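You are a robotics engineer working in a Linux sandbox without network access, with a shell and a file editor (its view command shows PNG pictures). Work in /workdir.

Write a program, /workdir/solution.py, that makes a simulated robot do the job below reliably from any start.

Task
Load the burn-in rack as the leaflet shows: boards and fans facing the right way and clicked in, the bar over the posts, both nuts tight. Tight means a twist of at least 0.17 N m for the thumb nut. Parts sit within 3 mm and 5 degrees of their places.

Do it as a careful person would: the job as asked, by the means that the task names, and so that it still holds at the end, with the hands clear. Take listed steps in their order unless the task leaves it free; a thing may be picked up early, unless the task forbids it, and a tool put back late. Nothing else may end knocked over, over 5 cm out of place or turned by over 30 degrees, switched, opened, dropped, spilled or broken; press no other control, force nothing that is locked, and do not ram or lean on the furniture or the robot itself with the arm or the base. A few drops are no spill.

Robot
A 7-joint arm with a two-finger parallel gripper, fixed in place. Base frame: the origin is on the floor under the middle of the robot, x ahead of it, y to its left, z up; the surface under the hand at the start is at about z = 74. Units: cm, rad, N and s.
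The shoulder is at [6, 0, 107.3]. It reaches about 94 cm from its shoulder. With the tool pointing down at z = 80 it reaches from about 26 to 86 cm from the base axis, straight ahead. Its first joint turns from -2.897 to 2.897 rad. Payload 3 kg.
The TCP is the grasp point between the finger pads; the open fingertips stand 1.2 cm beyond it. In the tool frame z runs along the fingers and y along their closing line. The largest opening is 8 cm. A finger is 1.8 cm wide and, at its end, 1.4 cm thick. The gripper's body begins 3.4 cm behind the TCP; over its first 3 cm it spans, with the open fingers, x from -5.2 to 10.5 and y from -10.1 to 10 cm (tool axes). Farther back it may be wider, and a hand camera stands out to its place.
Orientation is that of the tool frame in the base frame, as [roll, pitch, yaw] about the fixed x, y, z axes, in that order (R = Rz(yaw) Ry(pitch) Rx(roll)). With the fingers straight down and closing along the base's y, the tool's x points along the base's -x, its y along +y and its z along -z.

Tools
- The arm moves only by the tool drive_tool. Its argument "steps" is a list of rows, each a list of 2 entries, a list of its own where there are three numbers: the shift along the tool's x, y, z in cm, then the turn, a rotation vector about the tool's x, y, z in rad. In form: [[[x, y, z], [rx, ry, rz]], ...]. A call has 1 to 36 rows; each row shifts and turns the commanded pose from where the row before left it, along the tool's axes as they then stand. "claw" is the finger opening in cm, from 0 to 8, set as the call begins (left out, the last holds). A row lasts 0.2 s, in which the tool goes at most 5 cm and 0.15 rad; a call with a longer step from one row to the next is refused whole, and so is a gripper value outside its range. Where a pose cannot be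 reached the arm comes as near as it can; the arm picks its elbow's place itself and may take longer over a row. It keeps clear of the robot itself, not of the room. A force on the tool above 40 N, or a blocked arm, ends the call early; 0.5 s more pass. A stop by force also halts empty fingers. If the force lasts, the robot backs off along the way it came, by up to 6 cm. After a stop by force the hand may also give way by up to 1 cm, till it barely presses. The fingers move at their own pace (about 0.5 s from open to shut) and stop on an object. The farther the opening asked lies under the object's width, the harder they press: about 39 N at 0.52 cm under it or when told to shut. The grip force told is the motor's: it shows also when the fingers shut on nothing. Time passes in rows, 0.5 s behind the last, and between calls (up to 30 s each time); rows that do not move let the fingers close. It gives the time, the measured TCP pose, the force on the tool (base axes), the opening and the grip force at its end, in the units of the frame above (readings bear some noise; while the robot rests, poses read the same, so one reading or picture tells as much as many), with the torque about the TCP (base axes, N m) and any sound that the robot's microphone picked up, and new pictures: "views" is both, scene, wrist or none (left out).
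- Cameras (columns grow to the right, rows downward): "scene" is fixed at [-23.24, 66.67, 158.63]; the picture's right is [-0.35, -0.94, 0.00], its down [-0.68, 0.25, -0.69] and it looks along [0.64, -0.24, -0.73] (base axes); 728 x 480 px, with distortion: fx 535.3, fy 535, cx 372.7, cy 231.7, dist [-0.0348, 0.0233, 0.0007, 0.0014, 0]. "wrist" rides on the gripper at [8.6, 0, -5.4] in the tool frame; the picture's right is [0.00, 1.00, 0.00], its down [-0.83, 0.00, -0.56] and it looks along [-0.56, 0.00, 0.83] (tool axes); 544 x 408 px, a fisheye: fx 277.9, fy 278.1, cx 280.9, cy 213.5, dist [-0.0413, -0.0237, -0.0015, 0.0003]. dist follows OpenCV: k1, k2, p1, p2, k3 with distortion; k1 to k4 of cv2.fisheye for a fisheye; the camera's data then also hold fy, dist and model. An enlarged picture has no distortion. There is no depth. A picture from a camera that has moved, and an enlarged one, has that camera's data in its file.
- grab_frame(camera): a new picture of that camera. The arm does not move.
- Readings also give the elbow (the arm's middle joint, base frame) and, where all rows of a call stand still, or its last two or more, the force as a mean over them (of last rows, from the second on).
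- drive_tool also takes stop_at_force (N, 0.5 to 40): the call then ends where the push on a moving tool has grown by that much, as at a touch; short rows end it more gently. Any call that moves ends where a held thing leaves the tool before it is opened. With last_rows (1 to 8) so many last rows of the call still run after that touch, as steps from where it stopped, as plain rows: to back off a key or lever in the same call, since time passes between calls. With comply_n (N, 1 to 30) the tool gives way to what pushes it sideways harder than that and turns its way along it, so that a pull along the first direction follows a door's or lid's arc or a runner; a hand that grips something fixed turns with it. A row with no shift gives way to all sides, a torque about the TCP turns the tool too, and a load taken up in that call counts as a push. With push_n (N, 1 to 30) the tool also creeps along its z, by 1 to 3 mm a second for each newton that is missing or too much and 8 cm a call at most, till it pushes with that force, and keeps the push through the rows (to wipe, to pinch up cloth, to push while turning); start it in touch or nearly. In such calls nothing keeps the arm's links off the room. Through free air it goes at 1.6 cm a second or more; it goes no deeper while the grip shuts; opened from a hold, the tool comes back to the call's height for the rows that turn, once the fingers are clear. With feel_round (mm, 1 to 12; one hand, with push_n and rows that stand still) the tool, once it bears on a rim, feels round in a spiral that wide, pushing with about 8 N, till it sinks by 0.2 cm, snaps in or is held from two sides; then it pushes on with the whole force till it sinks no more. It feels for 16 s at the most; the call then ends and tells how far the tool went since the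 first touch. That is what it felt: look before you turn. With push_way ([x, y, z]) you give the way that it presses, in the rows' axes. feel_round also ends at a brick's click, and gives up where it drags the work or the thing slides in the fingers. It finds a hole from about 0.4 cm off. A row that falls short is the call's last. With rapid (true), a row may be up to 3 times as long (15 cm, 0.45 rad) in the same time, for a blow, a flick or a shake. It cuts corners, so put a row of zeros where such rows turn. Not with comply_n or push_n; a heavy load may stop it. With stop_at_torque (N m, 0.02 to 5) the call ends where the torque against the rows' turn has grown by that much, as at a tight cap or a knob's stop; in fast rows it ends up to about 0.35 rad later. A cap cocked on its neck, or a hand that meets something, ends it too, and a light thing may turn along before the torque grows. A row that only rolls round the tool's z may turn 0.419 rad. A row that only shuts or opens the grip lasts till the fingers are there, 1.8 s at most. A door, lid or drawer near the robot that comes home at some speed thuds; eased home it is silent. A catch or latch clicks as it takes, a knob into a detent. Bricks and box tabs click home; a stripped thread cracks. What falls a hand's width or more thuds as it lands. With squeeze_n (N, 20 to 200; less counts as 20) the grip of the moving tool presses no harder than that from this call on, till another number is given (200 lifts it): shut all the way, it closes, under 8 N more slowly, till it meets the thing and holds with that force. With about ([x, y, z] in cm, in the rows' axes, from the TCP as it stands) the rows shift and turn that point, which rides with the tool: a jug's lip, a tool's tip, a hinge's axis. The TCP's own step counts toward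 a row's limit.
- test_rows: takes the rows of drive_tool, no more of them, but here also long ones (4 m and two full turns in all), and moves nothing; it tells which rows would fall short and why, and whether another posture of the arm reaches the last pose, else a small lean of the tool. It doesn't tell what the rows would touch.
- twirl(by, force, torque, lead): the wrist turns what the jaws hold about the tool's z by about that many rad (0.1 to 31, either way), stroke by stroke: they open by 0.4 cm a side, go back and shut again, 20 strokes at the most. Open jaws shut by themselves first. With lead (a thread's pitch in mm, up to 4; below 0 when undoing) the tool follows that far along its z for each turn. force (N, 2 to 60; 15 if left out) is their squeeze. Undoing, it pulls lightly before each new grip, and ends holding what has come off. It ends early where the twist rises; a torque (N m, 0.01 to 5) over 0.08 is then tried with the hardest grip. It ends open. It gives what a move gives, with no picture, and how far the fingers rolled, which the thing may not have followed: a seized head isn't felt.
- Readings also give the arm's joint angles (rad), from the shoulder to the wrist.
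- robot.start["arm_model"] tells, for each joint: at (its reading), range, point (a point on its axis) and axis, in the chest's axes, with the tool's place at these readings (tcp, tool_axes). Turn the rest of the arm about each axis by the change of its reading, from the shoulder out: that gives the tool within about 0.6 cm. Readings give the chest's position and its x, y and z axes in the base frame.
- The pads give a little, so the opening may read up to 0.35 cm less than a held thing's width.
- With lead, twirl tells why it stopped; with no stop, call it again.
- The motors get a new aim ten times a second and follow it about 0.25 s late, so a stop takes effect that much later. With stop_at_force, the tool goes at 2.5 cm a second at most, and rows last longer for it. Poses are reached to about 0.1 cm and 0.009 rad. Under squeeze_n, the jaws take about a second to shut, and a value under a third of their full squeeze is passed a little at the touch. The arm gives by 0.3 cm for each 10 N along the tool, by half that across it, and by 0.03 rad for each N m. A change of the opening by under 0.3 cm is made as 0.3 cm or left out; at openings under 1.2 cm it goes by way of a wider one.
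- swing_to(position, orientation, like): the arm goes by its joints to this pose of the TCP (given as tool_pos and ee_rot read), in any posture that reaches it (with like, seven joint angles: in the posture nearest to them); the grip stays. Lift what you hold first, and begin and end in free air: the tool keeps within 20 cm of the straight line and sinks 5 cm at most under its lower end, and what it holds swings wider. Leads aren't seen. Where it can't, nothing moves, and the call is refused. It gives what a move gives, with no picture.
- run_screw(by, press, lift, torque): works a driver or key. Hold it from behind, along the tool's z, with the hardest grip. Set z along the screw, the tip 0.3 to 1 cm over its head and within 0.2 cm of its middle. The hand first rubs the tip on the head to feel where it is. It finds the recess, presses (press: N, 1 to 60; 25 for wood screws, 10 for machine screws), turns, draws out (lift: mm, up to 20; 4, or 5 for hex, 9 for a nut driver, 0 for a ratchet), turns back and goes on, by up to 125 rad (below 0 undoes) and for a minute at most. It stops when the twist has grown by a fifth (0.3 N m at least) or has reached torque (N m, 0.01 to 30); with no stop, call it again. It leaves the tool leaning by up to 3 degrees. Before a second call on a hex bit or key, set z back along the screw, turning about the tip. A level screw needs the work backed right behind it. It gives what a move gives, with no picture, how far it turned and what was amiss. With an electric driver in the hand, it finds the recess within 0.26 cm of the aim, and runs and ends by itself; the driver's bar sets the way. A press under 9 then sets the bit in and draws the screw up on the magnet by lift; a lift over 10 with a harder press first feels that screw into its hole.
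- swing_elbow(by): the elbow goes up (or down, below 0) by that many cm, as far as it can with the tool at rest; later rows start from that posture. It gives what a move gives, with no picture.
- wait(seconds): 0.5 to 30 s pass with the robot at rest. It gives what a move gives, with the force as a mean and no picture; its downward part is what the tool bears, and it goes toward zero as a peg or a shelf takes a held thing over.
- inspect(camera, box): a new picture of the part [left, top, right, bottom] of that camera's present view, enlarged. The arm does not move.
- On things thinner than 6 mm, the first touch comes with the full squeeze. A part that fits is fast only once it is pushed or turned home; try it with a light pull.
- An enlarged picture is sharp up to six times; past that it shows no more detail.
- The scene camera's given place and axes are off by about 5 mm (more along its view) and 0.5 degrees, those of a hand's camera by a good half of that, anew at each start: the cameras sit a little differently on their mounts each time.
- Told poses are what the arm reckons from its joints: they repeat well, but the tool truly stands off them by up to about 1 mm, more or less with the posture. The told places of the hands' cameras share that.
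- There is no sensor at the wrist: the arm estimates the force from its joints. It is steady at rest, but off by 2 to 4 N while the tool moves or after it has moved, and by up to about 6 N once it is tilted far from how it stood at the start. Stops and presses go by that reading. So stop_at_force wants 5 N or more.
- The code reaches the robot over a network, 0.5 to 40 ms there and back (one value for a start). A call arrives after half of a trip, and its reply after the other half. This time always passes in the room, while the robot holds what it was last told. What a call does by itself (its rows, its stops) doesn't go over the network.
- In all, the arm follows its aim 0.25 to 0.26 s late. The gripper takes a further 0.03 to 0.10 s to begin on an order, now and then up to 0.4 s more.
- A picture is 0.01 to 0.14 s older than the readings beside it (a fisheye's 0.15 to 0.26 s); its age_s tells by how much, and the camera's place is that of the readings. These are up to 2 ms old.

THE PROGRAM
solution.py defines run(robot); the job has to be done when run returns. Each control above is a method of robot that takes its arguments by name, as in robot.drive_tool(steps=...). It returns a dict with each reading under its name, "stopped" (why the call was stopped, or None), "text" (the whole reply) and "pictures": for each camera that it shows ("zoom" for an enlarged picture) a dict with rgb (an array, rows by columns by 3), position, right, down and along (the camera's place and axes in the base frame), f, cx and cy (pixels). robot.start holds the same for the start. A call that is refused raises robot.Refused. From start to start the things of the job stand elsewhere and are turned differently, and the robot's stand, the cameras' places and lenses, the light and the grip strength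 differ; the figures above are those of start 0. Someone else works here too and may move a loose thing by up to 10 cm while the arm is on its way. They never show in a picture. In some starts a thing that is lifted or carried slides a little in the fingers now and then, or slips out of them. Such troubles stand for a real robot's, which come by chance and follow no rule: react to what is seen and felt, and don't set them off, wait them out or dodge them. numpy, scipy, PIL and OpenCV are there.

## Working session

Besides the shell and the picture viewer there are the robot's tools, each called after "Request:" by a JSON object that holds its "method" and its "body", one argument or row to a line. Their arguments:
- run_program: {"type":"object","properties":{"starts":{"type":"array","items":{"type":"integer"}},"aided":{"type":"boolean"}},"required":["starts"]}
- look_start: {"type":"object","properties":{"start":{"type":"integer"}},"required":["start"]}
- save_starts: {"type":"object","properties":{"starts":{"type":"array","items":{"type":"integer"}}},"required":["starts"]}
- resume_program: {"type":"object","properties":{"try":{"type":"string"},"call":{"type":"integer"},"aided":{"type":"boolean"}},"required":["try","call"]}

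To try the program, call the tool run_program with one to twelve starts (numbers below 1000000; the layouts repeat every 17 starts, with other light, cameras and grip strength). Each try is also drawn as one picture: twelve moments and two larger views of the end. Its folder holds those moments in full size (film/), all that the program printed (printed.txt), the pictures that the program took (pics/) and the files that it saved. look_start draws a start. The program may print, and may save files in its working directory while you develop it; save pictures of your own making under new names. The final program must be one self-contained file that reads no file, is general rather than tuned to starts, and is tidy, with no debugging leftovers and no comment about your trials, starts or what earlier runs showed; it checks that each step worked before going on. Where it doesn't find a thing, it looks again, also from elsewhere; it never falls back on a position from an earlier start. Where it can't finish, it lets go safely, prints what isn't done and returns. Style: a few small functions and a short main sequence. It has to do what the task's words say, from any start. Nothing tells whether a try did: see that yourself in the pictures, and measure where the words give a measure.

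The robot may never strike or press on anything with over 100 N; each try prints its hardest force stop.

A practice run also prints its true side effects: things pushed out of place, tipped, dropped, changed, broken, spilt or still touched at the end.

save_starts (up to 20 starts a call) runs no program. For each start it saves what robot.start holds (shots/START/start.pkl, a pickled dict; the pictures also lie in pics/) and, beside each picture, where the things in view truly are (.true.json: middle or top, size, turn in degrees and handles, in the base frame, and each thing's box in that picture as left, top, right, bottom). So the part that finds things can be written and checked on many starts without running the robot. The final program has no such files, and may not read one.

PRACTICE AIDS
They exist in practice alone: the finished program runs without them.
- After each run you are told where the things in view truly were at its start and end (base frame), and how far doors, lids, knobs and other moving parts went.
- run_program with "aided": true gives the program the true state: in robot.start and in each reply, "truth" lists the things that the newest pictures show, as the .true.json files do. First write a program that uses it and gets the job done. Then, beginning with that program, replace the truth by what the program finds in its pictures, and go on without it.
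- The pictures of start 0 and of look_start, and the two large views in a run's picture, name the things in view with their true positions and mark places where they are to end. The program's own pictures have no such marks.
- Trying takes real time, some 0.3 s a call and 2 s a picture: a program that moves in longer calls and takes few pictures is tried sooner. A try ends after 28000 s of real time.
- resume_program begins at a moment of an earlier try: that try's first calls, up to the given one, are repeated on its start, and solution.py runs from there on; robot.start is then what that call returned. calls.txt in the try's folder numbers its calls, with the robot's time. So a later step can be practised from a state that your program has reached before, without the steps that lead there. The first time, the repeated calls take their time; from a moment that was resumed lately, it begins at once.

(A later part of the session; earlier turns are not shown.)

Request:
{"method": "run_program", "body": {
  "starts": [147,148,149,150,151,152,153,154,155,156,161,162]
}}

```text
start 147: the program ran to its end; ended at 1912 s after 931 calls; force stops 0; side effects: none; picture: runs/040_start147/film.png
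truly, at the start (base frame, cm): card guide middle [57.5, 1.7, 76.1], turned -48.0 degrees; spacer sleeve middle [69.6, 20.1, 78.2], turned -52.0 degrees; card guide middle [63.4, 8.5, 76.1], turned 113.0 degrees; spacer sleeve middle [78.9, 8.3, 78.2], turned -52.0 degrees; hold-down bar middle [38.9, 23.6, 76.8], turned -53.0 degrees; burn-in board middle [30.8, 47.3, 79.4], turned -131.0 degrees; burn-in board middle [32.9, 49.8, 79.4], turned -131.0 degrees; burn-in board middle [35.1, 52.3, 79.4], turned -131.0 degrees; burn-in board middle [37.2, 54.8, 79.4], turned -131.0 degrees; burn-in board middle [39.4, 57.3, 79.4], turned -131.0 degrees; burn-in board middle [41.5, 59.8, 79.4], turned -131.0 degrees; cooling fan middle [77.0, 22.5, 78.2], turned -52.0 degrees; thumb nut middle [72.7, 16.2, 75.5], turned -52.0 degrees; cooling fan middle [83.0, 14.9, 78.2], turned -52.0 degrees; thumb nut middle [75.9, 12.1, 75.5], turned -52.0 degrees
truly, at the end (base frame, cm): card guide middle [49.9, 35.8, 77.5], turned -45.0 degrees; spacer sleeve middle [57.9, 26.1, 78.8], turned -97.0 degrees; card guide middle [45.3, 31.1, 77.5], turned 135.0 degrees; spacer sleeve middle [40.2, 43.7, 78.8], turned -7.0 degrees; hold-down bar middle [49.1, 35.0, 85.1], turned 135.0 degrees; burn-in board middle [42.7, 38.3, 80.8], turned -45.0 degrees; burn-in board middle [44.8, 36.2, 80.8], turned -45.0 degrees; burn-in board middle [47.0, 34.1, 80.8], turned -45.0 degrees; burn-in board middle [49.1, 32.0, 80.8], turned -45.0 degrees; burn-in board middle [51.2, 29.8, 80.8], turned -45.0 degrees; burn-in board middle [53.3, 27.7, 80.8], turned -45.0 degrees; cooling fan middle [49.4, 41.2, 78.8], turned -45.0 degrees; thumb nut middle [57.9, 26.1, 83.8], turned -44.0 degrees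; cooling fan middle [55.4, 35.3, 78.8], turned -45.0 degrees; thumb nut middle [40.2, 43.8, 83.8], turned -19.0 degrees; leaflet middle [66.1, 60.6, 87.3], turned -39.0 degrees
A nut is tight, at 0.36 N m.
A nut is tight, at 0.35 N m.
The rack is loaded.

start 148: the program ran to its end; ended at 2451 s after 1123 calls; force stops 0; side effects: none; picture: runs/040_start148/film.png
truly, at the start (base frame, cm): card guide middle [53.9, -28.9, 76.1], turned -33.0 degrees; spacer sleeve middle [68.4, -16.5, 78.2], turned -74.0 degrees; card guide middle [58.6, -7.4, 76.1], turned -77.0 degrees; spacer sleeve middle [72.6, -31.0, 78.2], turned -74.0 degrees; hold-down bar middle [52.2, -5.5, 76.8], turned -93.0 degrees; burn-in board middle [63.2, 26.6, 79.4], turned 172.0 degrees; burn-in board middle [66.5, 26.1, 79.4], turned 172.0 degrees; burn-in board middle [69.7, 25.7, 79.4], turned 172.0 degrees; burn-in board middle [73.0, 25.2, 79.4], turned 172.0 degrees; burn-in board middle [76.3, 24.7, 79.4], turned 172.0 degrees; burn-in board middle [79.5, 24.2, 79.4], turned 172.0 degrees; cooling fan middle [76.2, -17.1, 78.2], turned -74.0 degrees; thumb nut middle [71.3, -22.1, 75.5], turned -112.0 degrees; cooling fan middle [78.8, -26.3, 78.2], turned -74.0 degrees; thumb nut middle [68.3, -36.3, 74.7], turned -37.0 degrees; fittings holder middle [73.9, -22.8, 75.1], turned -74.0 degrees
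truly, at the end (base frame, cm): card guide middle [70.6, 5.0, 77.5], turned -90.0 degrees; spacer sleeve middle [69.4, -7.6, 78.8], turned 60.0 degrees; card guide middle [64.0, 5.0, 77.5], turned 90.0 degrees; spacer sleeve middle [69.4, 17.5, 78.8], turned -5.0 degrees; hold-down bar middle [69.4, 4.9, 85.1], turned -90.0 degrees; burn-in board middle [67.3, 11.9, 80.8], turned -90.0 degrees; burn-in board middle [67.3, 8.9, 80.8], turned -90.0 degrees; burn-in board middle [67.3, 5.9, 80.8], turned -90.0 degrees; burn-in board middle [67.3, 2.9, 80.8], turned -90.0 degrees; burn-in board middle [67.3, -0.1, 80.8], turned -90.0 degrees; burn-in board middle [67.3, -3.1, 80.8], turned -89.0 degrees; cooling fan middle [74.1, 0.8, 78.8], turned -90.0 degrees; thumb nut middle [69.4, -7.5, 83.8], turned -137.0 degrees; cooling fan middle [74.1, 9.2, 78.8], turned -90.0 degrees; thumb nut middle [69.4, 17.5, 83.8], turned -24.0 degrees; leaflet middle [97.3, 10.7, 87.3], turned -86.0 degrees
Setback with a sleeve: a part has slipped out of the fingers.
Setback with a sleeve: a part has slipped out of the fingers.
Setback with a sleeve: a part has slipped out of the fingers.
Setback with a nut: the fingers did not get round the nut.
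A nut is tight, at 0.44 N m.
A nut is tight, at 0.25 N m.
The rack is loaded.

start 149: the program ran to its end; ended at 2413 s after 1117 calls; force stops 0; side effects: none; picture: runs/040_start149/film.png
truly, at the start (base frame, cm): card guide middle [63.4, 4.8, 76.1], turned -45.0 degrees; spacer sleeve middle [75.5, 25.1, 78.2], turned -37.0 degrees; card guide middle [72.9, 15.0, 76.1], turned -38.0 degrees; spacer sleeve middle [87.5, 16.1, 78.2], turned -37.0 degrees; hold-down bar middle [48.7, 31.9, 76.8], turned -57.0 degrees; burn-in board middle [34.4, 56.5, 79.4], turned -109.0 degrees; burn-in board middle [35.5, 59.7, 79.4], turned -109.0 degrees; burn-in board middle [36.5, 62.8, 79.4], turned -109.0 degrees; burn-in board middle [37.6, 65.9, 79.4], turned -109.0 degrees; burn-in board middle [38.6, 69.0, 79.4], turned -109.0 degrees; burn-in board middle [39.7, 72.2, 79.4], turned -109.0 degrees; cooling fan middle [82.0, 29.3, 78.2], turned -37.0 degrees; thumb nut middle [68.8, 28.2, 74.7], turned 62.0 degrees; cooling fan middle [89.7, 23.6, 78.2], turned -37.0 degrees; thumb nut middle [83.6, 19.1, 75.5], turned -37.0 degrees; board holder middle [37.2, 64.8, 74.7], turned -19.0 degrees
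truly, at the end (base frame, cm): card guide middle [57.0, 42.9, 77.5], turned -45.0 degrees; spacer sleeve middle [65.0, 33.1, 78.8], turned 62.0 degrees; card guide middle [52.3, 38.2, 77.5], turned 135.0 degrees; spacer sleeve middle [47.3, 50.9, 78.8], turned -79.0 degrees; hold-down bar middle [56.2, 42.0, 85.1], turned 135.0 degrees; burn-in board middle [49.8, 45.4, 80.8], turned -45.0 degrees; burn-in board middle [51.9, 43.3, 80.8], turned -45.0 degrees; burn-in board middle [54.0, 41.2, 80.8], turned -45.0 degrees; burn-in board middle [56.1, 39.0, 80.8], turned -45.0 degrees; burn-in board middle [58.3, 36.9, 80.8], turned -45.0 degrees; burn-in board middle [60.4, 34.8, 80.8], turned -45.0 degrees; cooling fan middle [62.4, 42.4, 78.8], turned -45.0 degrees; thumb nut middle [65.0, 33.2, 83.8], turned 52.0 degrees; cooling fan middle [56.5, 48.3, 78.8], turned -45.0 degrees; thumb nut middle [47.3, 50.8, 83.8], turned -33.0 degrees; leaflet middle [83.3, 54.5, 87.3], turned -49.0 degrees
A nut is tight, at 0.32 N m.
A nut is tight, at 0.22 N m.
The rack is loaded.

start 150: the program ran to its end; ended at 2244 s after 1064 calls; force stops 0; side effects: none; picture: runs/040_start150/film.png
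truly, at the start (base frame, cm): card guide middle [75.6, 18.5, 76.1], turned 128.0 degrees; spacer sleeve middle [72.1, 32.1, 78.2], turned -45.0 degrees; card guide middle [58.9, 23.2, 76.1], turned 138.0 degrees; spacer sleeve middle [82.8, 21.5, 78.2], turned -45.0 degrees; hold-down bar middle [30.8, 38.8, 76.8], turned -50.0 degrees; burn-in board middle [29.4, 55.7, 79.4], turned -105.0 degrees; burn-in board middle [30.2, 58.9, 79.4], turned -105.0 degrees; burn-in board middle [31.1, 62.1, 79.4], turned -105.0 degrees; burn-in board middle [31.9, 65.3, 79.4], turned -105.0 degrees; burn-in board middle [32.8, 68.5, 79.4], turned -105.0 degrees; burn-in board middle [33.6, 71.7, 79.4], turned -105.0 degrees; cooling fan middle [79.2, 35.4, 78.2], turned -45.0 degrees; thumb nut middle [75.6, 28.6, 75.5], turned -45.0 degrees; cooling fan middle [86.0, 28.6, 78.2], turned -45.0 degrees; thumb nut middle [85.8, 19.9, 74.9], turned -54.0 degrees
truly, at the end (base frame, cm): card guide middle [53.4, 46.4, 77.5], turned -45.0 degrees; spacer sleeve middle [61.5, 36.7, 78.8], turned 55.0 degrees; card guide middle [48.8, 41.7, 77.5], turned 135.0 degrees; spacer sleeve middle [43.8, 54.4, 78.8], turned -2.0 degrees; hold-down bar middle [52.6, 45.5, 85.1], turned -45.0 degrees; burn-in board middle [46.3, 48.9, 80.8], turned -45.0 degrees; burn-in board middle [48.4, 46.8, 80.8], turned -45.0 degrees; burn-in board middle [50.5, 44.7, 80.8], turned -45.0 degrees; burn-in board middle [52.6, 42.6, 80.8], turned -45.0 degrees; burn-in board middle [54.7, 40.4, 80.8], turned -45.0 degrees; burn-in board middle [56.9, 38.3, 80.8], turned -45.0 degrees; cooling fan middle [58.9, 45.9, 78.8], turned -45.0 degrees; thumb nut middle [61.5, 36.7, 83.8], turned -50.0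 degrees; cooling fan middle [53.0, 51.8, 78.8], turned -45.0 degrees; thumb nut middle [43.8, 54.4, 83.8], turned -126.0 degrees; board holder middle [31.7, 64.1, 74.7], turned -15.0 degrees
A nut is tight, at 0.48 N m.
A nut is tight, at 0.40 N m.
The rack is loaded.

start 151: the program ran to its end; ended at 5207 s after 1982 calls; force stops 0; side effects: none; picture: runs/040_start151/film.png
truly, at the start (base frame, cm): card guide middle [52.3, 16.9, 76.1], turned 149.0 degrees; spacer sleeve middle [65.2, 33.5, 78.2], turned -55.0 degrees; card guide middle [55.1, 24.1, 76.1], turned -58.0 degrees; spacer sleeve middle [73.8, 21.2, 78.2], turned -55.0 degrees; hold-down bar middle [38.2, 42.1, 76.8], turned -38.0 degrees; burn-in board middle [20.4, 61.9, 79.4], turned -141.0 degrees; burn-in board middle [23.0, 64.0, 79.4], turned -141.0 degrees; burn-in board middle [25.6, 66.1, 79.4], turned -141.0 degrees; burn-in board middle [28.1, 68.1, 79.4], turned -141.0 degrees; burn-in board middle [30.7, 70.2, 79.4], turned -141.0 degrees; burn-in board middle [33.3, 72.3, 79.4], turned -141.0 degrees; cooling fan middle [70.5, 42.3, 75.8], turned -134.0 degrees; thumb nut middle [60.4, 37.3, 75.0], turned -111.0 degrees; cooling fan middle [78.2, 27.6, 78.2], turned -55.0 degrees; thumb nut middle [71.0, 25.2, 75.5], turned -55.0 degrees; board holder middle [27.2, 67.4, 74.7], turned -51.0 degrees
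truly, at the end (base frame, cm): card guide middle [49.9, 49.9, 77.5], turned -45.0 degrees; spacer sleeve middle [40.3, 57.9, 78.8], turned -9.0 degrees; card guide middle [45.3, 45.2, 77.5], turned 135.0 degrees; spacer sleeve middle [57.9, 40.3, 78.8], turned 59.0 degrees; hold-down bar middle [49.0, 49.0, 85.1], turned -45.0 degrees; burn-in board middle [42.7, 52.5, 80.8], turned -45.0 degrees; burn-in board middle [44.8, 50.3, 80.8], turned -45.0 degrees; burn-in board middle [47.0, 48.2, 80.8], turned -45.0 degrees; burn-in board middle [49.1, 46.1, 80.8], turned -45.0 degrees; burn-in board middle [51.2, 44.0, 80.8], turned -45.0 degrees; burn-in board middle [53.3, 41.9, 80.8], turned -45.0 degrees; cooling fan middle [49.4, 55.4, 78.8], turned -45.0 degrees; thumb nut middle [57.9, 40.2, 83.8], turned -93.0 degrees; cooling fan middle [55.4, 49.4, 78.8], turned -45.0 degrees; thumb nut middle [40.2, 57.9, 83.8], turned -48.0 degrees; leaflet middle [58.4, 76.5, 87.3], turned -58.0 degrees
Setback with a board: a part has slipped out of the fingers.
Setback with a board: the board cannot be turned upright.
Setback with a board: the board cannot be turned upright.
Setback with a fan: a part has slipped out of the fingers.
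Setback with a fan: a fan was not found.
Setback with a fan: the fingers did not get round the fan.
Setback with a fan: the fingers did not get round the fan.
Setback with a fan: the fingers did not get round the fan.
Setback with a fan: the fingers did not get round the fan.
Setback with a fan: a fan was not found.
Setback with a fan: the fingers did not get round the fan.
Setback with a fan: the fingers did not get round the fan.
Setback with a nut: a part has slipped out of the fingers.
A nut is tight, at 0.49 N m.
A nut is tight, at 0.43 N m.
The rack is loaded.

start 152: the program ran to its end; ended at 2259 s after 1044 calls; force stops 0; side effects: none; picture: runs/040_start152/film.png
truly, at the start (base frame, cm): card guide middle [56.0, 16.8, 76.1], turned 138.0 degrees; spacer sleeve middle [59.3, 35.4, 78.2], turned -53.0 degrees; card guide middle [59.3, 20.9, 76.1], turned -41.0 degrees; spacer sleeve middle [68.4, 23.4, 78.2], turned -53.0 degrees; hold-down bar middle [33.3, 36.3, 76.8], turned -40.0 degrees; burn-in board middle [14.9, 71.7, 79.4], turned -166.0 degrees; burn-in board middle [18.1, 72.5, 79.4], turned -166.0 degrees; burn-in board middle [21.3, 73.3, 79.4], turned -166.0 degrees; burn-in board middle [24.5, 74.1, 79.4], turned -166.0 degrees; burn-in board middle [27.7, 74.9, 79.4], turned -166.0 degrees; burn-in board middle [30.9, 75.7, 79.4], turned -166.0 degrees; cooling fan middle [60.3, 55.3, 75.2], turned -116.0 degrees; thumb nut middle [62.6, 36.5, 75.5], turned -64.0 degrees; cooling fan middle [72.6, 30.0, 78.2], turned -53.0 degrees; thumb nut middle [65.4, 27.3, 75.5], turned -53.0 degrees
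truly, at the end (base frame, cm): card guide middle [46.4, 53.4, 77.5], turned -45.0 degrees; spacer sleeve middle [36.8, 61.5, 78.8], turned -38.0 degrees; card guide middle [41.8, 48.8, 77.5], turned 135.0 degrees; spacer sleeve middle [54.5, 43.8, 78.8], turned 53.0 degrees; hold-down bar middle [45.6, 52.6, 85.1], turned -45.0 degrees; burn-in board middle [39.2, 56.0, 80.8], turned -45.0 degrees; burn-in board middle [41.3, 53.9, 80.8], turned -45.0 degrees; burn-in board middle [43.4, 51.8, 80.8], turned -45.0 degrees; burn-in board middle [45.5, 49.6, 80.8], turned -45.0 degrees; burn-in board middle [47.7, 47.5, 80.8], turned -45.0 degrees; burn-in board middle [49.8, 45.4, 80.8], turned -45.0 degrees; cooling fan middle [45.9, 58.9, 78.8], turned -45.0 degrees; thumb nut middle [54.4, 43.8, 83.8], turned -38.0 degrees; cooling fan middle [51.8, 53.0, 78.8], turned -45.0 degrees; thumb nut middle [36.7, 61.4, 83.8], turned -29.0 degrees; board holder middle [23.2, 73.6, 74.7], turned -77.0 degrees
A nut is tight, at 0.41 N m.
A nut is tight, at 0.38 N m.
The rack is loaded.

start 153: the program ran to its end; ended at 2130 s after 983 calls; force stops 0; side effects: none; picture: runs/040_start153/film.png
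truly, at the start (base frame, cm): card guide middle [58.5, 14.9, 76.1], turned -45.0 degrees; spacer sleeve middle [58.1, 37.1, 78.2], turned -45.0 degrees; card guide middle [59.9, 22.2, 76.1], turned 131.0 degrees; spacer sleeve middle [68.7, 26.5, 78.2], turned -45.0 degrees; hold-down bar middle [36.9, 44.2, 76.8], turned -49.0 degrees; burn-in board middle [18.5, 71.6, 79.4], turned -160.0 degrees; burn-in board middle [21.6, 72.8, 79.4], turned -160.0 degrees; burn-in board middle [24.7, 73.9, 79.4], turned -160.0 degrees; burn-in board middle [27.8, 75.0, 79.4], turned -160.0 degrees; burn-in board middle [30.9, 76.1, 79.4], turned -160.0 degrees; burn-in board middle [34.0, 77.3, 79.4], turned -160.0 degrees; cooling fan middle [65.1, 40.4, 78.2], turned -45.0 degrees; thumb nut middle [63.5, 34.3, 75.5], turned 62.0 degrees; cooling fan middle [72.0, 33.6, 78.2], turned -45.0 degrees; thumb nut middle [82.7, 28.8, 74.7], turned -121.0 degrees; board holder middle [26.7, 74.6, 74.7], turned -70.0 degrees
truly, at the end (base frame, cm): card guide middle [46.4, 53.4, 77.5], turned -45.0 degrees; spacer sleeve middle [36.7, 61.4, 78.8], turned -26.0 degrees; card guide middle [41.8, 48.8, 77.5], turned 135.0 degrees; spacer sleeve middle [54.4, 43.7, 78.8], turned 56.0 degrees; hold-down bar middle [45.5, 52.6, 85.1], turned 135.0 degrees; burn-in board middle [39.2, 56.0, 80.8], turned -45.0 degrees; burn-in board middle [41.3, 53.9, 80.8], turned -45.0 degrees; burn-in board middle [43.4, 51.8, 80.8], turned -45.0 degrees; burn-in board middle [45.5, 49.6, 80.8], turned -45.0 degrees; burn-in board middle [47.7, 47.5, 80.8], turned -45.0 degrees; burn-in board middle [49.8, 45.4, 80.8], turned -45.0 degrees; cooling fan middle [51.8, 53.0, 78.8], turned -45.0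 degrees; thumb nut middle [54.4, 43.8, 83.8], turned 40.0 degrees; cooling fan middle [45.9, 58.9, 78.8], turned -45.0 degrees; thumb nut middle [36.7, 61.4, 83.8], turned -127.0 degrees; leaflet middle [69.7, 61.4, 87.3], turned -55.0 degrees
Setback with a fan: a part has slipped out of the fingers.
A nut is tight, at 0.43 N m.
A nut is tight, at 0.50 N m.
The rack is loaded.

start 154: the program ran to its end; ended at 2350 s after 1080 calls; force stops 0; side effects: none; picture: runs/040_start154/film.png
truly, at the start (base frame, cm): card guide middle [52.8, 21.1, 76.1], turned -59.0 degrees; spacer sleeve middle [55.2, 31.0, 78.2], turned -44.0 degrees; card guide middle [59.8, 44.3, 76.1], turned 43.0 degrees; spacer sleeve middle [66.0, 20.5, 78.2], turned -44.0 degrees; hold-down bar middle [29.6, 34.4, 76.8], turned -36.0 degrees; burn-in board middle [12.5, 53.0, 79.4], turned -123.0 degrees; burn-in board middle [14.3, 55.8, 79.4], turned -123.0 degrees; burn-in board middle [16.2, 58.5, 79.4], turned -123.0 degrees; burn-in board middle [18.0, 61.3, 79.4], turned -123.0 degrees; burn-in board middle [19.8, 64.0, 79.4], turned -123.0 degrees; burn-in board middle [21.6, 66.8, 79.4], turned -123.0 degrees; cooling fan middle [62.3, 34.3, 78.2], turned -44.0 degrees; thumb nut middle [58.7, 27.6, 75.5], turned -44.0 degrees; cooling fan middle [69.1, 27.6, 78.2], turned -44.0 degrees; thumb nut middle [74.6, 34.5, 74.7], turned 135.0 degrees; board holder middle [17.3, 60.3, 74.7], turned -33.0 degrees
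truly, at the end (base frame, cm): card guide middle [42.9, 49.9, 77.5], turned -45.0 degrees; spacer sleeve middle [50.8, 40.3, 78.8], turned 31.0 degrees; card guide middle [38.2, 45.3, 77.5], turned 135.0 degrees; spacer sleeve middle [33.2, 57.9, 78.8], turned -6.0 degrees; hold-down bar middle [41.9, 49.1, 85.1], turned -45.0 degrees; burn-in board middle [35.6, 52.5, 80.8], turned -45.0 degrees; burn-in board middle [37.8, 50.3, 80.8], turned -45.0 degrees; burn-in board middle [39.9, 48.2, 80.8], turned -45.0 degrees; burn-in board middle [42.0, 46.1, 80.8], turned -45.0 degrees; burn-in board middle [44.1, 44.0, 80.8], turned -45.0 degrees; burn-in board middle [46.2, 41.9, 80.8], turned -45.0 degrees; cooling fan middle [48.3, 49.4, 78.8], turned -45.0 degrees; thumb nut middle [50.8, 40.2, 83.8], turned -42.0 degrees; cooling fan middle [42.4, 55.4, 78.8], turned -45.0 degrees; thumb nut middle [33.2, 57.9, 83.8], turned -165.0 degrees; board holder middle [17.4, 60.4, 74.7], turned -33.0 degrees
Setback with a nut: the nut is no longer where it was.
A nut is tight, at 0.28 N m.
A nut is tight, at 0.34 N m.
The rack is loaded.

start 155: the program ran to its end; ended at 3830 s after 1517 calls; force stops 0; side effects: none; picture: runs/040_start155/film.png
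truly, at the start (base frame, cm): card guide middle [73.4, 28.2, 76.1], turned 116.0 degrees; spacer sleeve middle [54.7, 20.3, 78.2], turned -49.0 degrees; card guide middle [51.2, 10.3, 76.1], turned 150.0 degrees; spacer sleeve middle [64.5, 8.9, 78.2], turned -49.0 degrees; hold-down bar middle [36.1, 31.7, 76.8], turned -53.0 degrees; burn-in board middle [15.7, 51.3, 79.4], turned -123.0 degrees; burn-in board middle [17.6, 54.0, 79.4], turned -123.0 degrees; burn-in board middle [19.4, 56.8, 79.4], turned -123.0 degrees; burn-in board middle [21.2, 59.5, 79.4], turned -123.0 degrees; burn-in board middle [23.0, 62.3, 79.4], turned -123.0 degrees; burn-in board middle [24.8, 65.1, 79.4], turned -123.0 degrees; cooling fan middle [62.0, 23.0, 78.2], turned -49.0 degrees; thumb nut middle [58.7, 18.4, 75.5], turned 150.0 degrees; cooling fan middle [68.3, 15.8, 78.2], turned -49.0 degrees; thumb nut middle [60.4, 13.3, 75.5], turned 7.0 degrees
truly, at the end (base frame, cm): card guide middle [38.2, 38.2, 77.5], turned 135.0 degrees; spacer sleeve middle [51.4, 24.9, 79.4], turned -45.0 degrees; card guide middle [42.9, 42.8, 77.5], turned -45.0 degrees; spacer sleeve middle [64.2, 17.3, 78.4], turned 75.0 degrees; hold-down bar middle [36.1, 31.7, 76.8], turned -53.0 degrees; burn-in board middle [35.6, 45.4, 80.8], turned -45.0 degrees; burn-in board middle [37.8, 43.3, 80.8], turned -45.0 degrees; burn-in board middle [39.9, 41.1, 80.8], turned -45.0 degrees; burn-in board middle [42.0, 39.0, 80.8], turned -45.0 degrees; burn-in board middle [44.1, 36.9, 80.8], turned -45.0 degrees; burn-in board middle [46.2, 34.8, 80.8], turned -45.0 degrees; cooling fan middle [42.4, 48.3, 78.8], turned -45.0 degrees; thumb nut middle [47.5, 30.1, 76.1], turned -36.0 degrees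; cooling fan middle [58.1, 23.0, 76.8], turned -66.0 degrees; thumb nut middle [52.6, 23.5, 76.6], turned 57.0 degrees; board holder middle [20.6, 58.6, 74.7], turned -33.0 degrees
Setback with a guide: the fingers did not get round the guide.
Setback with a guide: the fingers did not get round the guide.
Setback with a guide: the fingers did not get round the guide.
Setback with a guide: the fingers did not get round the guide.
Setback with a guide: the guide does not lie in the fingers as it should.
Setback with a fan: the fingers did not get round the fan.
Setback with a fan: the fingers did not get round the fan.
Setback with a fan: the fingers did not get round the fan.
Setback with a fan: the fingers did not get round the fan.
Setback with a fan: the fingers did not get round the fan.
Setback with a fan: the fingers did not get round the fan.
Setback with a fan: the fingers did not get round the fan.
Setback with a fan: the fingers did not get round the fan.
Setback with a fan: the fan is no longer where it was.
Setback with a fan: the fan is no longer where it was.
Setback with a fan: a fan was not found.
Setback with a fan: the fan is no longer where it was.
Setback with a fan: the fan is no longer where it was.
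Setback with a fan: the fan is no longer where it was.
Setback with a fan: the fan is no longer where it was.
Setback with a fan: the hand finds no way to take a fan.
Not done: fan, sleeve, sleeve, bar, nut, nut (the fan does not come to sit in its place).

start 156: the program ran to its end; ended at 2617 s after 1159 calls; force stops 0; side effects: none; picture: runs/040_start156/film.png
truly, at the start (base frame, cm): card guide middle [54.1, 4.6, 76.1], turned 126.0 degrees; spacer sleeve middle [50.1, 23.0, 78.2], turned -50.0 degrees; card guide middle [69.7, 35.4, 76.1], turned -67.0 degrees; spacer sleeve middle [59.8, 11.5, 78.2], turned -50.0 degrees; hold-down bar middle [29.4, 30.1, 76.8], turned -54.0 degrees; burn-in board middle [10.6, 47.5, 79.4], turned -102.0 degrees; burn-in board middle [11.2, 50.7, 79.4], turned -102.0 degrees; burn-in board middle [11.9, 54.0, 79.4], turned -102.0 degrees; burn-in board middle [12.6, 57.2, 79.4], turned -102.0 degrees; burn-in board middle [13.3, 60.4, 79.4], turned -102.0 degrees; burn-in board middle [14.0, 63.6, 79.4], turned -102.0 degrees; cooling fan middle [57.5, 25.6, 78.2], turned -50.0 degrees; thumb nut middle [54.5, 21.4, 75.5], turned 4.0 degrees; cooling fan middle [63.6, 18.2, 78.2], turned -50.0 degrees; thumb nut middle [77.1, 16.5, 74.7], turned 48.0 degrees; leaflet middle [46.9, 64.4, 87.3], turned -28.0 degrees
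truly, at the end (base frame, cm): card guide middle [39.3, 39.3, 77.5], turned -45.0 degrees; spacer sleeve middle [29.7, 47.3, 78.8], turned -7.0 degrees; card guide middle [34.7, 34.7, 77.5], turned 135.0 degrees; spacer sleeve middle [47.3, 29.6, 78.8], turned 23.0 degrees; hold-down bar middle [38.5, 38.5, 85.1], turned 135.0 degrees; burn-in board middle [32.1, 41.9, 80.8], turned -45.0 degrees; burn-in board middle [34.2, 39.7, 80.8], turned -45.0 degrees; burn-in board middle [36.3, 37.6, 80.8], turned -45.0 degrees; burn-in board middle [38.5, 35.5, 80.8], turned -45.0 degrees; burn-in board middle [40.6, 33.4, 80.8], turned -45.0 degrees; burn-in board middle [42.7, 31.3, 80.8], turned -45.0 degrees; cooling fan middle [44.8, 38.8, 78.8], turned -45.0 degrees; thumb nut middle [47.3, 29.6, 83.8], turned 75.0 degrees; cooling fan middle [38.8, 44.8, 78.8], turned -45.0 degrees; thumb nut middle [29.6, 47.3, 83.8], turned 67.0 degrees; leaflet middle [46.9, 64.4, 87.3], turned -28.0 degrees
Setback with a fan: a part has slipped out of the fingers.
Setback with a nut: a part has slipped out of the fingers.
A nut is tight, at 0.31 N m.
A nut is tight, at 0.32 N m.
The rack is loaded.

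start 161: the program ran to its end; ended at 2989 s after 1380 calls; force stops 0; side effects: none; picture: runs/040_start161/film.png
truly, at the start (base frame, cm): card guide middle [73.5, -54.0, 76.1], turned -169.0 degrees; spacer sleeve middle [63.3, -32.5, 78.2], turned -90.0 degrees; card guide middle [74.2, -10.4, 76.1], turned -104.0 degrees; spacer sleeve middle [63.3, -47.5, 78.2], turned -90.0 degrees; hold-down bar middle [43.1, -10.5, 76.8], turned -90.0 degrees; burn-in board middle [56.6, 19.3, 79.4], turned -173.0 degrees; burn-in board middle [59.9, 19.7, 79.4], turned -173.0 degrees; burn-in board middle [63.1, 20.1, 79.4], turned -173.0 degrees; burn-in board middle [66.4, 20.5, 79.4], turned -173.0 degrees; burn-in board middle [69.7, 20.8, 79.4], turned -173.0 degrees; burn-in board middle [73.0, 21.2, 79.4], turned -173.0 degrees; cooling fan middle [70.6, -35.2, 78.2], turned -90.0 degrees; thumb nut middle [64.0, -26.9, 74.7], turned -60.0 degrees; cooling fan middle [70.6, -44.8, 78.2], turned -90.0 degrees; thumb nut middle [64.5, -41.5, 75.5], turned -90.0 degrees; fittings holder middle [66.8, -40.0, 75.1], turned -90.0 degrees
truly, at the end (base frame, cm): card guide middle [65.6, -10.0, 77.5], turned -90.0 degrees; spacer sleeve middle [64.4, 2.5, 78.8], turned -53.0 degrees; card guide middle [59.0, -10.0, 77.5], turned 90.0 degrees; spacer sleeve middle [64.4, -22.5, 78.8], turned -122.0 degrees; hold-down bar middle [64.4, -10.1, 85.1], turned -90.0 degrees; burn-in board middle [62.3, -3.1, 80.8], turned -90.0 degrees; burn-in board middle [62.3, -6.1, 80.8], turned -90.0 degrees; burn-in board middle [62.3, -9.1, 80.8], turned -90.0 degrees; burn-in board middle [62.3, -12.1, 80.8], turned -90.0 degrees; burn-in board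 middle [62.3, -15.1, 80.8], turned -90.0 degrees; burn-in board middle [62.3, -18.1, 80.8], turned -90.0 degrees; cooling fan middle [69.1, -14.2, 78.8], turned -90.0 degrees; thumb nut middle [64.4, -22.5, 83.8], turned -138.0 degrees; cooling fan middle [69.1, -5.8, 78.8], turned -90.0 degrees; thumb nut middle [64.4, 2.5, 83.8], turned -72.0 degrees; leaflet middle [92.6, -15.1, 87.3], turned -86.0 degrees
Setback with a board: a part has slipped out of the fingers.
Setback with a board: a part has slipped out of the fingers.
Setback with a board: a part has slipped out of the fingers.
A nut is tight, at 0.40 N m.
A nut is tight, at 0.42 N m.
The rack is loaded.

start 162: the program ran to its end; ended at 2517 s after 1129 calls; force stops 0; side effects: none; picture: runs/040_start162/film.png
truly, at the start (base frame, cm): card guide middle [49.7, 14.6, 76.1], turned 112.0 degrees; spacer sleeve middle [56.8, 29.0, 78.2], turned -52.0 degrees; card guide middle [33.0, 34.1, 76.1], turned -50.0 degrees; spacer sleeve middle [66.0, 17.1, 78.2], turned -52.0 degrees; hold-down bar middle [30.6, 30.6, 76.8], turned -45.0 degrees; burn-in board middle [14.9, 45.5, 79.4], turned -140.0 degrees; burn-in board middle [17.4, 47.6, 79.4], turned -140.0 degrees; burn-in board middle [20.0, 49.7, 79.4], turned -140.0 degrees; burn-in board middle [22.5, 51.8, 79.4], turned -140.0 degrees; burn-in board middle [25.1, 53.9, 79.4], turned -140.0 degrees; burn-in board middle [27.6, 56.0, 79.4], turned -140.0 degrees; cooling fan middle [64.2, 31.3, 78.2], turned -52.0 degrees; thumb nut middle [59.8, 25.1, 75.5], turned -52.0 degrees; cooling fan middle [72.9, 30.1, 75.2], turned 127.0 degrees; thumb nut middle [82.0, 17.5, 74.7], turned 1.0 degrees; fittings holder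 middle [64.2, 25.2, 75.1], turned -52.0 degrees
truly, at the end (base frame, cm): card guide middle [38.2, 38.2, 77.5], turned 135.0 degrees; spacer sleeve middle [33.2, 50.9, 78.8], turned -40.0 degrees; card guide middle [42.8, 42.8, 77.5], turned -45.0 degrees; spacer sleeve middle [50.9, 33.2, 78.8], turned 58.0 degrees; hold-down bar middle [42.0, 42.0, 85.1], turned -45.0 degrees; burn-in board middle [35.6, 45.4, 80.8], turned -45.0 degrees; burn-in board middle [37.8, 43.3, 80.8], turned -44.0 degrees; burn-in board middle [39.9, 41.2, 80.8], turned -45.0 degrees; burn-in board middle [42.0, 39.0, 80.8], turned -45.0 degrees; burn-in board middle [44.1, 36.9, 80.8], turned -45.0 degrees; burn-in board middle [46.3, 34.8, 80.8], turned -45.0 degrees; cooling fan middle [48.3, 42.3, 78.8], turned -45.0 degrees; thumb nut middle [50.8, 33.2, 83.8], turned -73.0 degrees; cooling fan middle [42.4, 48.3, 78.8], turned -45.0 degrees; thumb nut middle [33.2, 50.8, 83.8], turned 6.0 degrees; leaflet middle [47.4, 64.8, 87.3], turned -44.0 degrees
Setback with a guide: a part has slipped out of the fingers.
A nut is tight, at 0.23 N m.
A nut is tight, at 0.21 N m.
The rack is loaded.
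```

View /workdir/runs/040_start155/film.png

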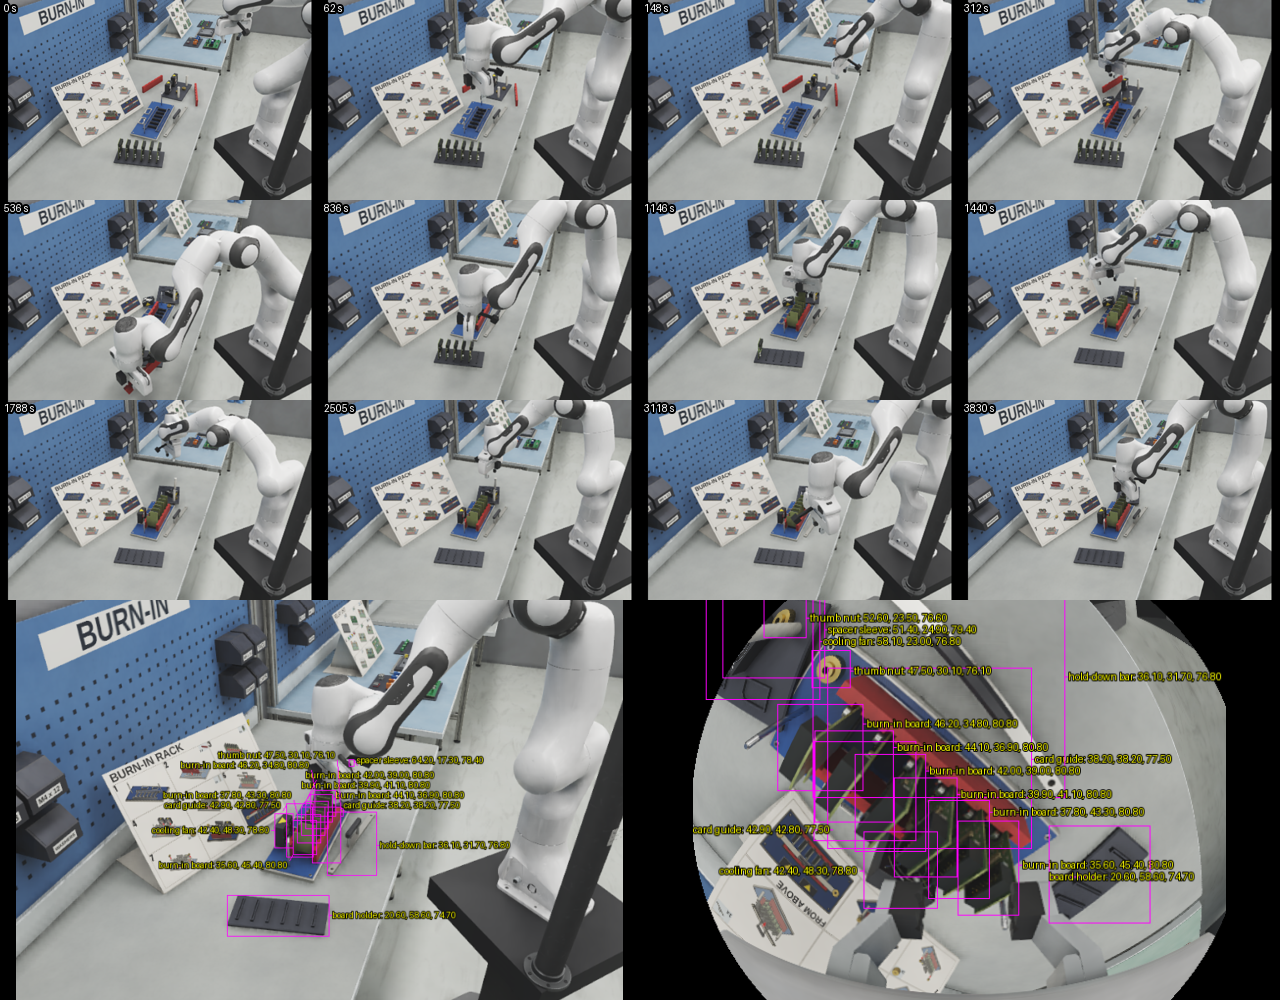

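```bash
cd /workdir; ls runs/040_start155/pics | grep png | head -70 | tr '\n' ' '; ls runs/040_start155/pics | grep -c png; grep inspect runs/040_start155/calls.txt | sed -n 16,60p | awk '{printf "%s@%s ",$1,$2}'
```

```text
000_scene.png 000_wrist.png 001_scene.png 006_zoom.png 008_zoom.png 012_zoom.png 014_zoom.png 019_zoom.png 021_zoom.png 028_zoom.png 030_zoom.png 035_zoom.png 040_zoom.png 044_zoom.png 048_zoom.png 053_zoom.png 057_zoom.png 061_zoom.png 065_zoom.png 069_zoom.png 074_zoom.png 079_zoom.png 086_zoom.png 1002_zoom.png 1005_zoom.png 1010_zoom.png 1022_zoom.png 1027_zoom.png 1031_zoom.png 1034_zoom.png 1038_zoom.png 103_zoom.png 1051_zoom.png 1054_zoom.png 1057_zoom.png 1061_zoom.png 1064_zoom.png 1067_zoom.png 1070_zoom.png 1073_zoom.png 1076_zoom.png 1081_zoom.png 1085_zoom.png 1089_zoom.png 1093_zoom.png 1098_zoom.png 109_zoom.png 1104_zoom.png 1115_zoom.png 1118_zoom.png 1121_zoom.png 1124_zoom.png 1128_zoom.png 1144_zoom.png 1147_zoom.png 1150_zoom.png 1153_zoom.png 1159_zoom.png 1174_zoom.png 1178_zoom.png 117_zoom.png 1182_zoom.png 1185_zoom.png 1189_zoom.png 1203_zoom.png 1206_zoom.png 1209_zoom.png 1215_zoom.png 1219_zoom.png 1223_zoom.png 316
52@133.4 55@141.2 59@148.3 63@156.8 69@174.7 84@194.7 89@214.8 96@221.9 105@231.8 110@239.8 113@248.4 116@256.1 120@267.6 136@289.5 139@297.2 143@308.8 159@330.9 162@338.7 166@350.3 181@371.4 184@379.1 188@390.5 200@409.1 203@416.8 207@429.8 210@463.2 213@470.9 217@477.9 228@493.3 232@509.4 239@547.3 243@555.7 247@566.3 259@582.9 265@602.6 273@610.5 281@619.7 286@627.2 290@632.6 294@641.0 297@648.7 300@653.6 303@661.3 308@674.9 321@692.6 
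```

```bash
cd /workdir && python - <<'E'
import glob,re,cv2,numpy as np
F=sorted(glob.glob('runs/040_start155/pics/*_zoom.png'),key=lambda f:int(f.split('/')[-1].split('_')[0]))
F=F[25:45]; ims=[]
for f in F:
    im=cv2.resize(cv2.imread(f),(320,320)); cv2.putText(im,f.split('/')[-1][:-9],(4,18),0,0.6,(255,0,255),2); ims.append(im)
cv2.imwrite('v/a.png',np.vstack([np.hstack(ims[i:i+5]) for i in range(0,20,5)]))
a=[cv2.imread(f) for f in sorted(glob.glob('runs/040_start155/film/*.png'))[2:6]]
print([f.split('/')[-1] for f in F])
E
```

```text
['136_zoom.png', '139_zoom.png', '144_zoom.png', '161_zoom.png', '165_zoom.png', '169_zoom.png', '187_zoom.png', '190_zoom.png', '195_zoom.png', '211_zoom.png', '214_zoom.png', '219_zoom.png', '231_zoom.png', '235_zoom.png', '239_zoom.png', '243_zoom.png', '246_zoom.png', '250_zoom.png', '262_zoom.png', '266_zoom.png']
```

View /workdir/v/a.png

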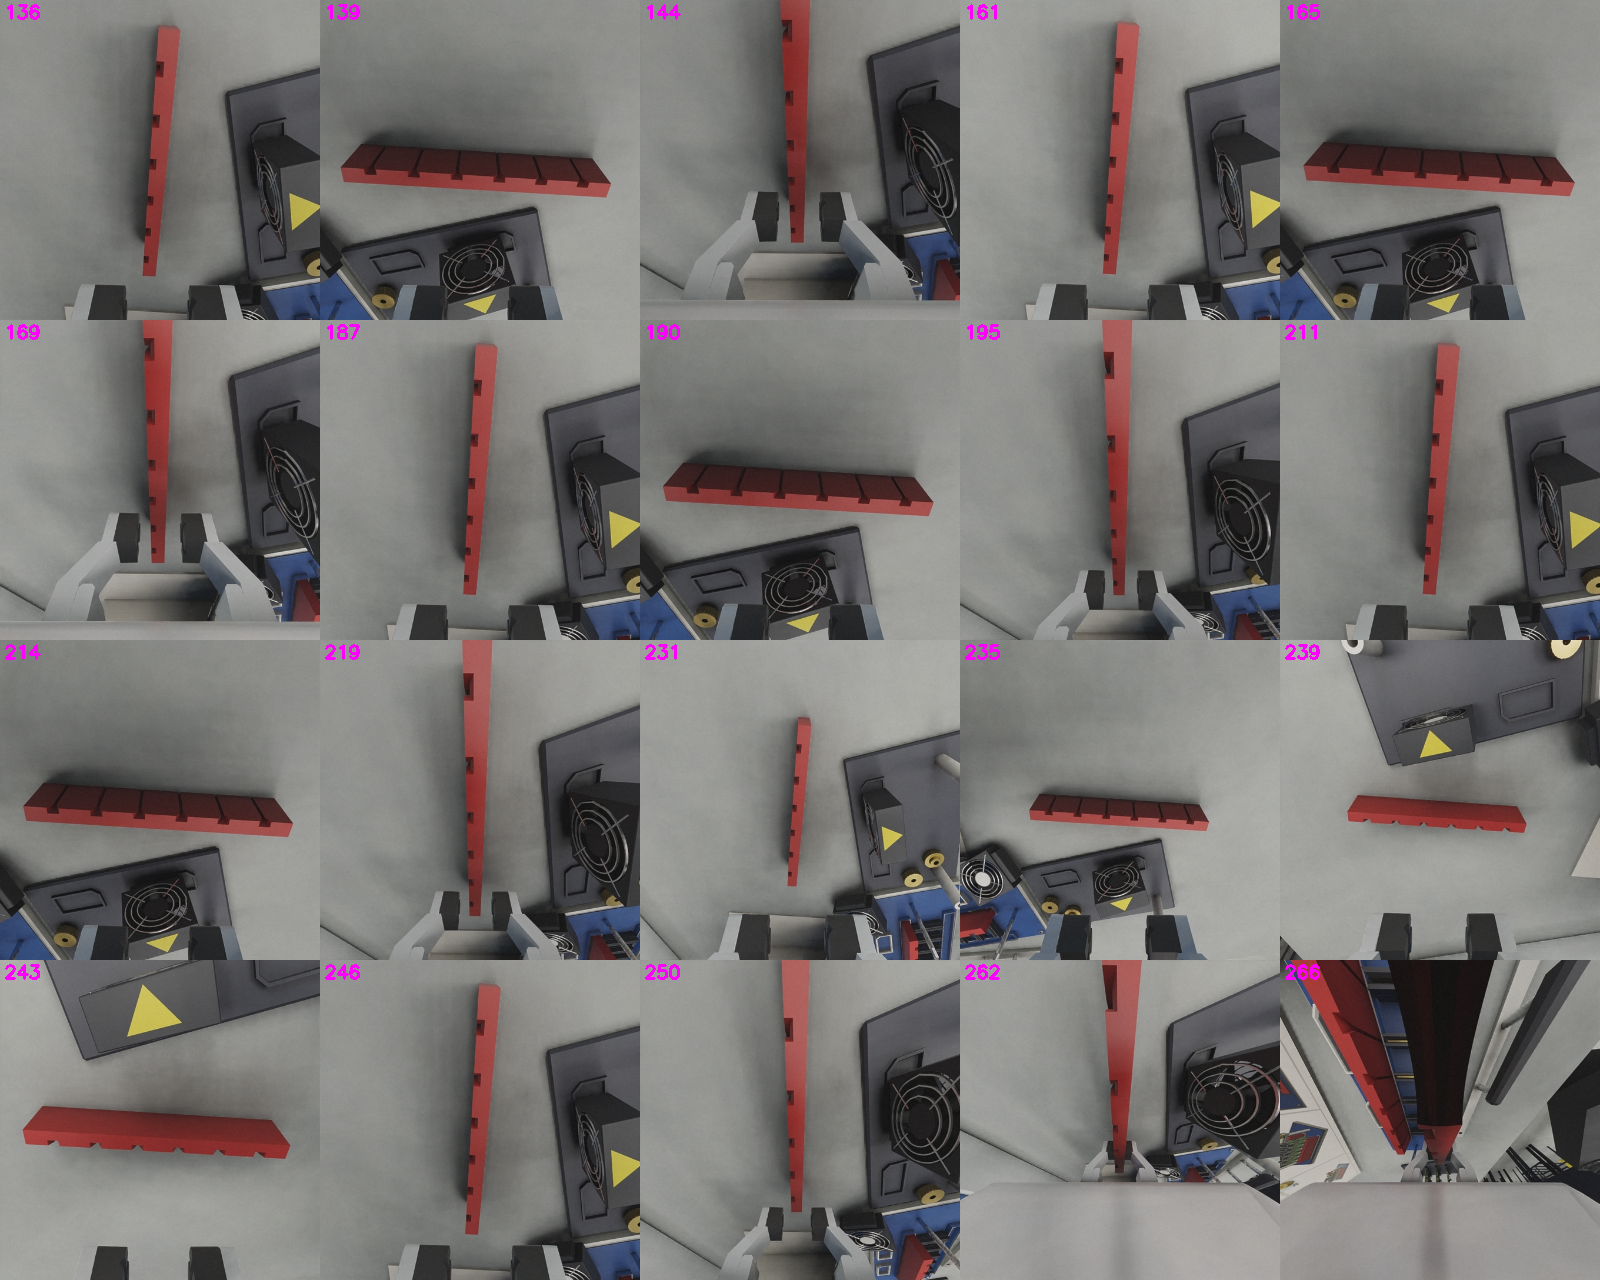

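```bash
cd /workdir && md5sum solution.py /tmp/final_candidate.py && python -m py_compile solution.py && python dev/lint.py; grep -nE "open\(|pickle|imwrite|imread|np\.load|np\.save|truth" solution.py | head; ls -d tries/* 2>/dev/null | tail -15; ls
```

```text
b50a834153b8f3021080c921549f425d  solution.py
b50a834153b8f3021080c921549f425d  /tmp/final_candidate.py
unused []
undefined set()
unused local search_leaflet {'row'}
unread attrs set()
longest [(38, '__init__'), (31, 'move_on'), (29, 'low_way'), (29, 'fit'), (27, '__init__'), (26, 'plan'), (25, 'scatter'), (23, 'tighten')]
__pycache__
build.sh
dev
final.sh
mont.py
pics
res.sh
runs
shots
show.py
solution.py
src
start0
v
```

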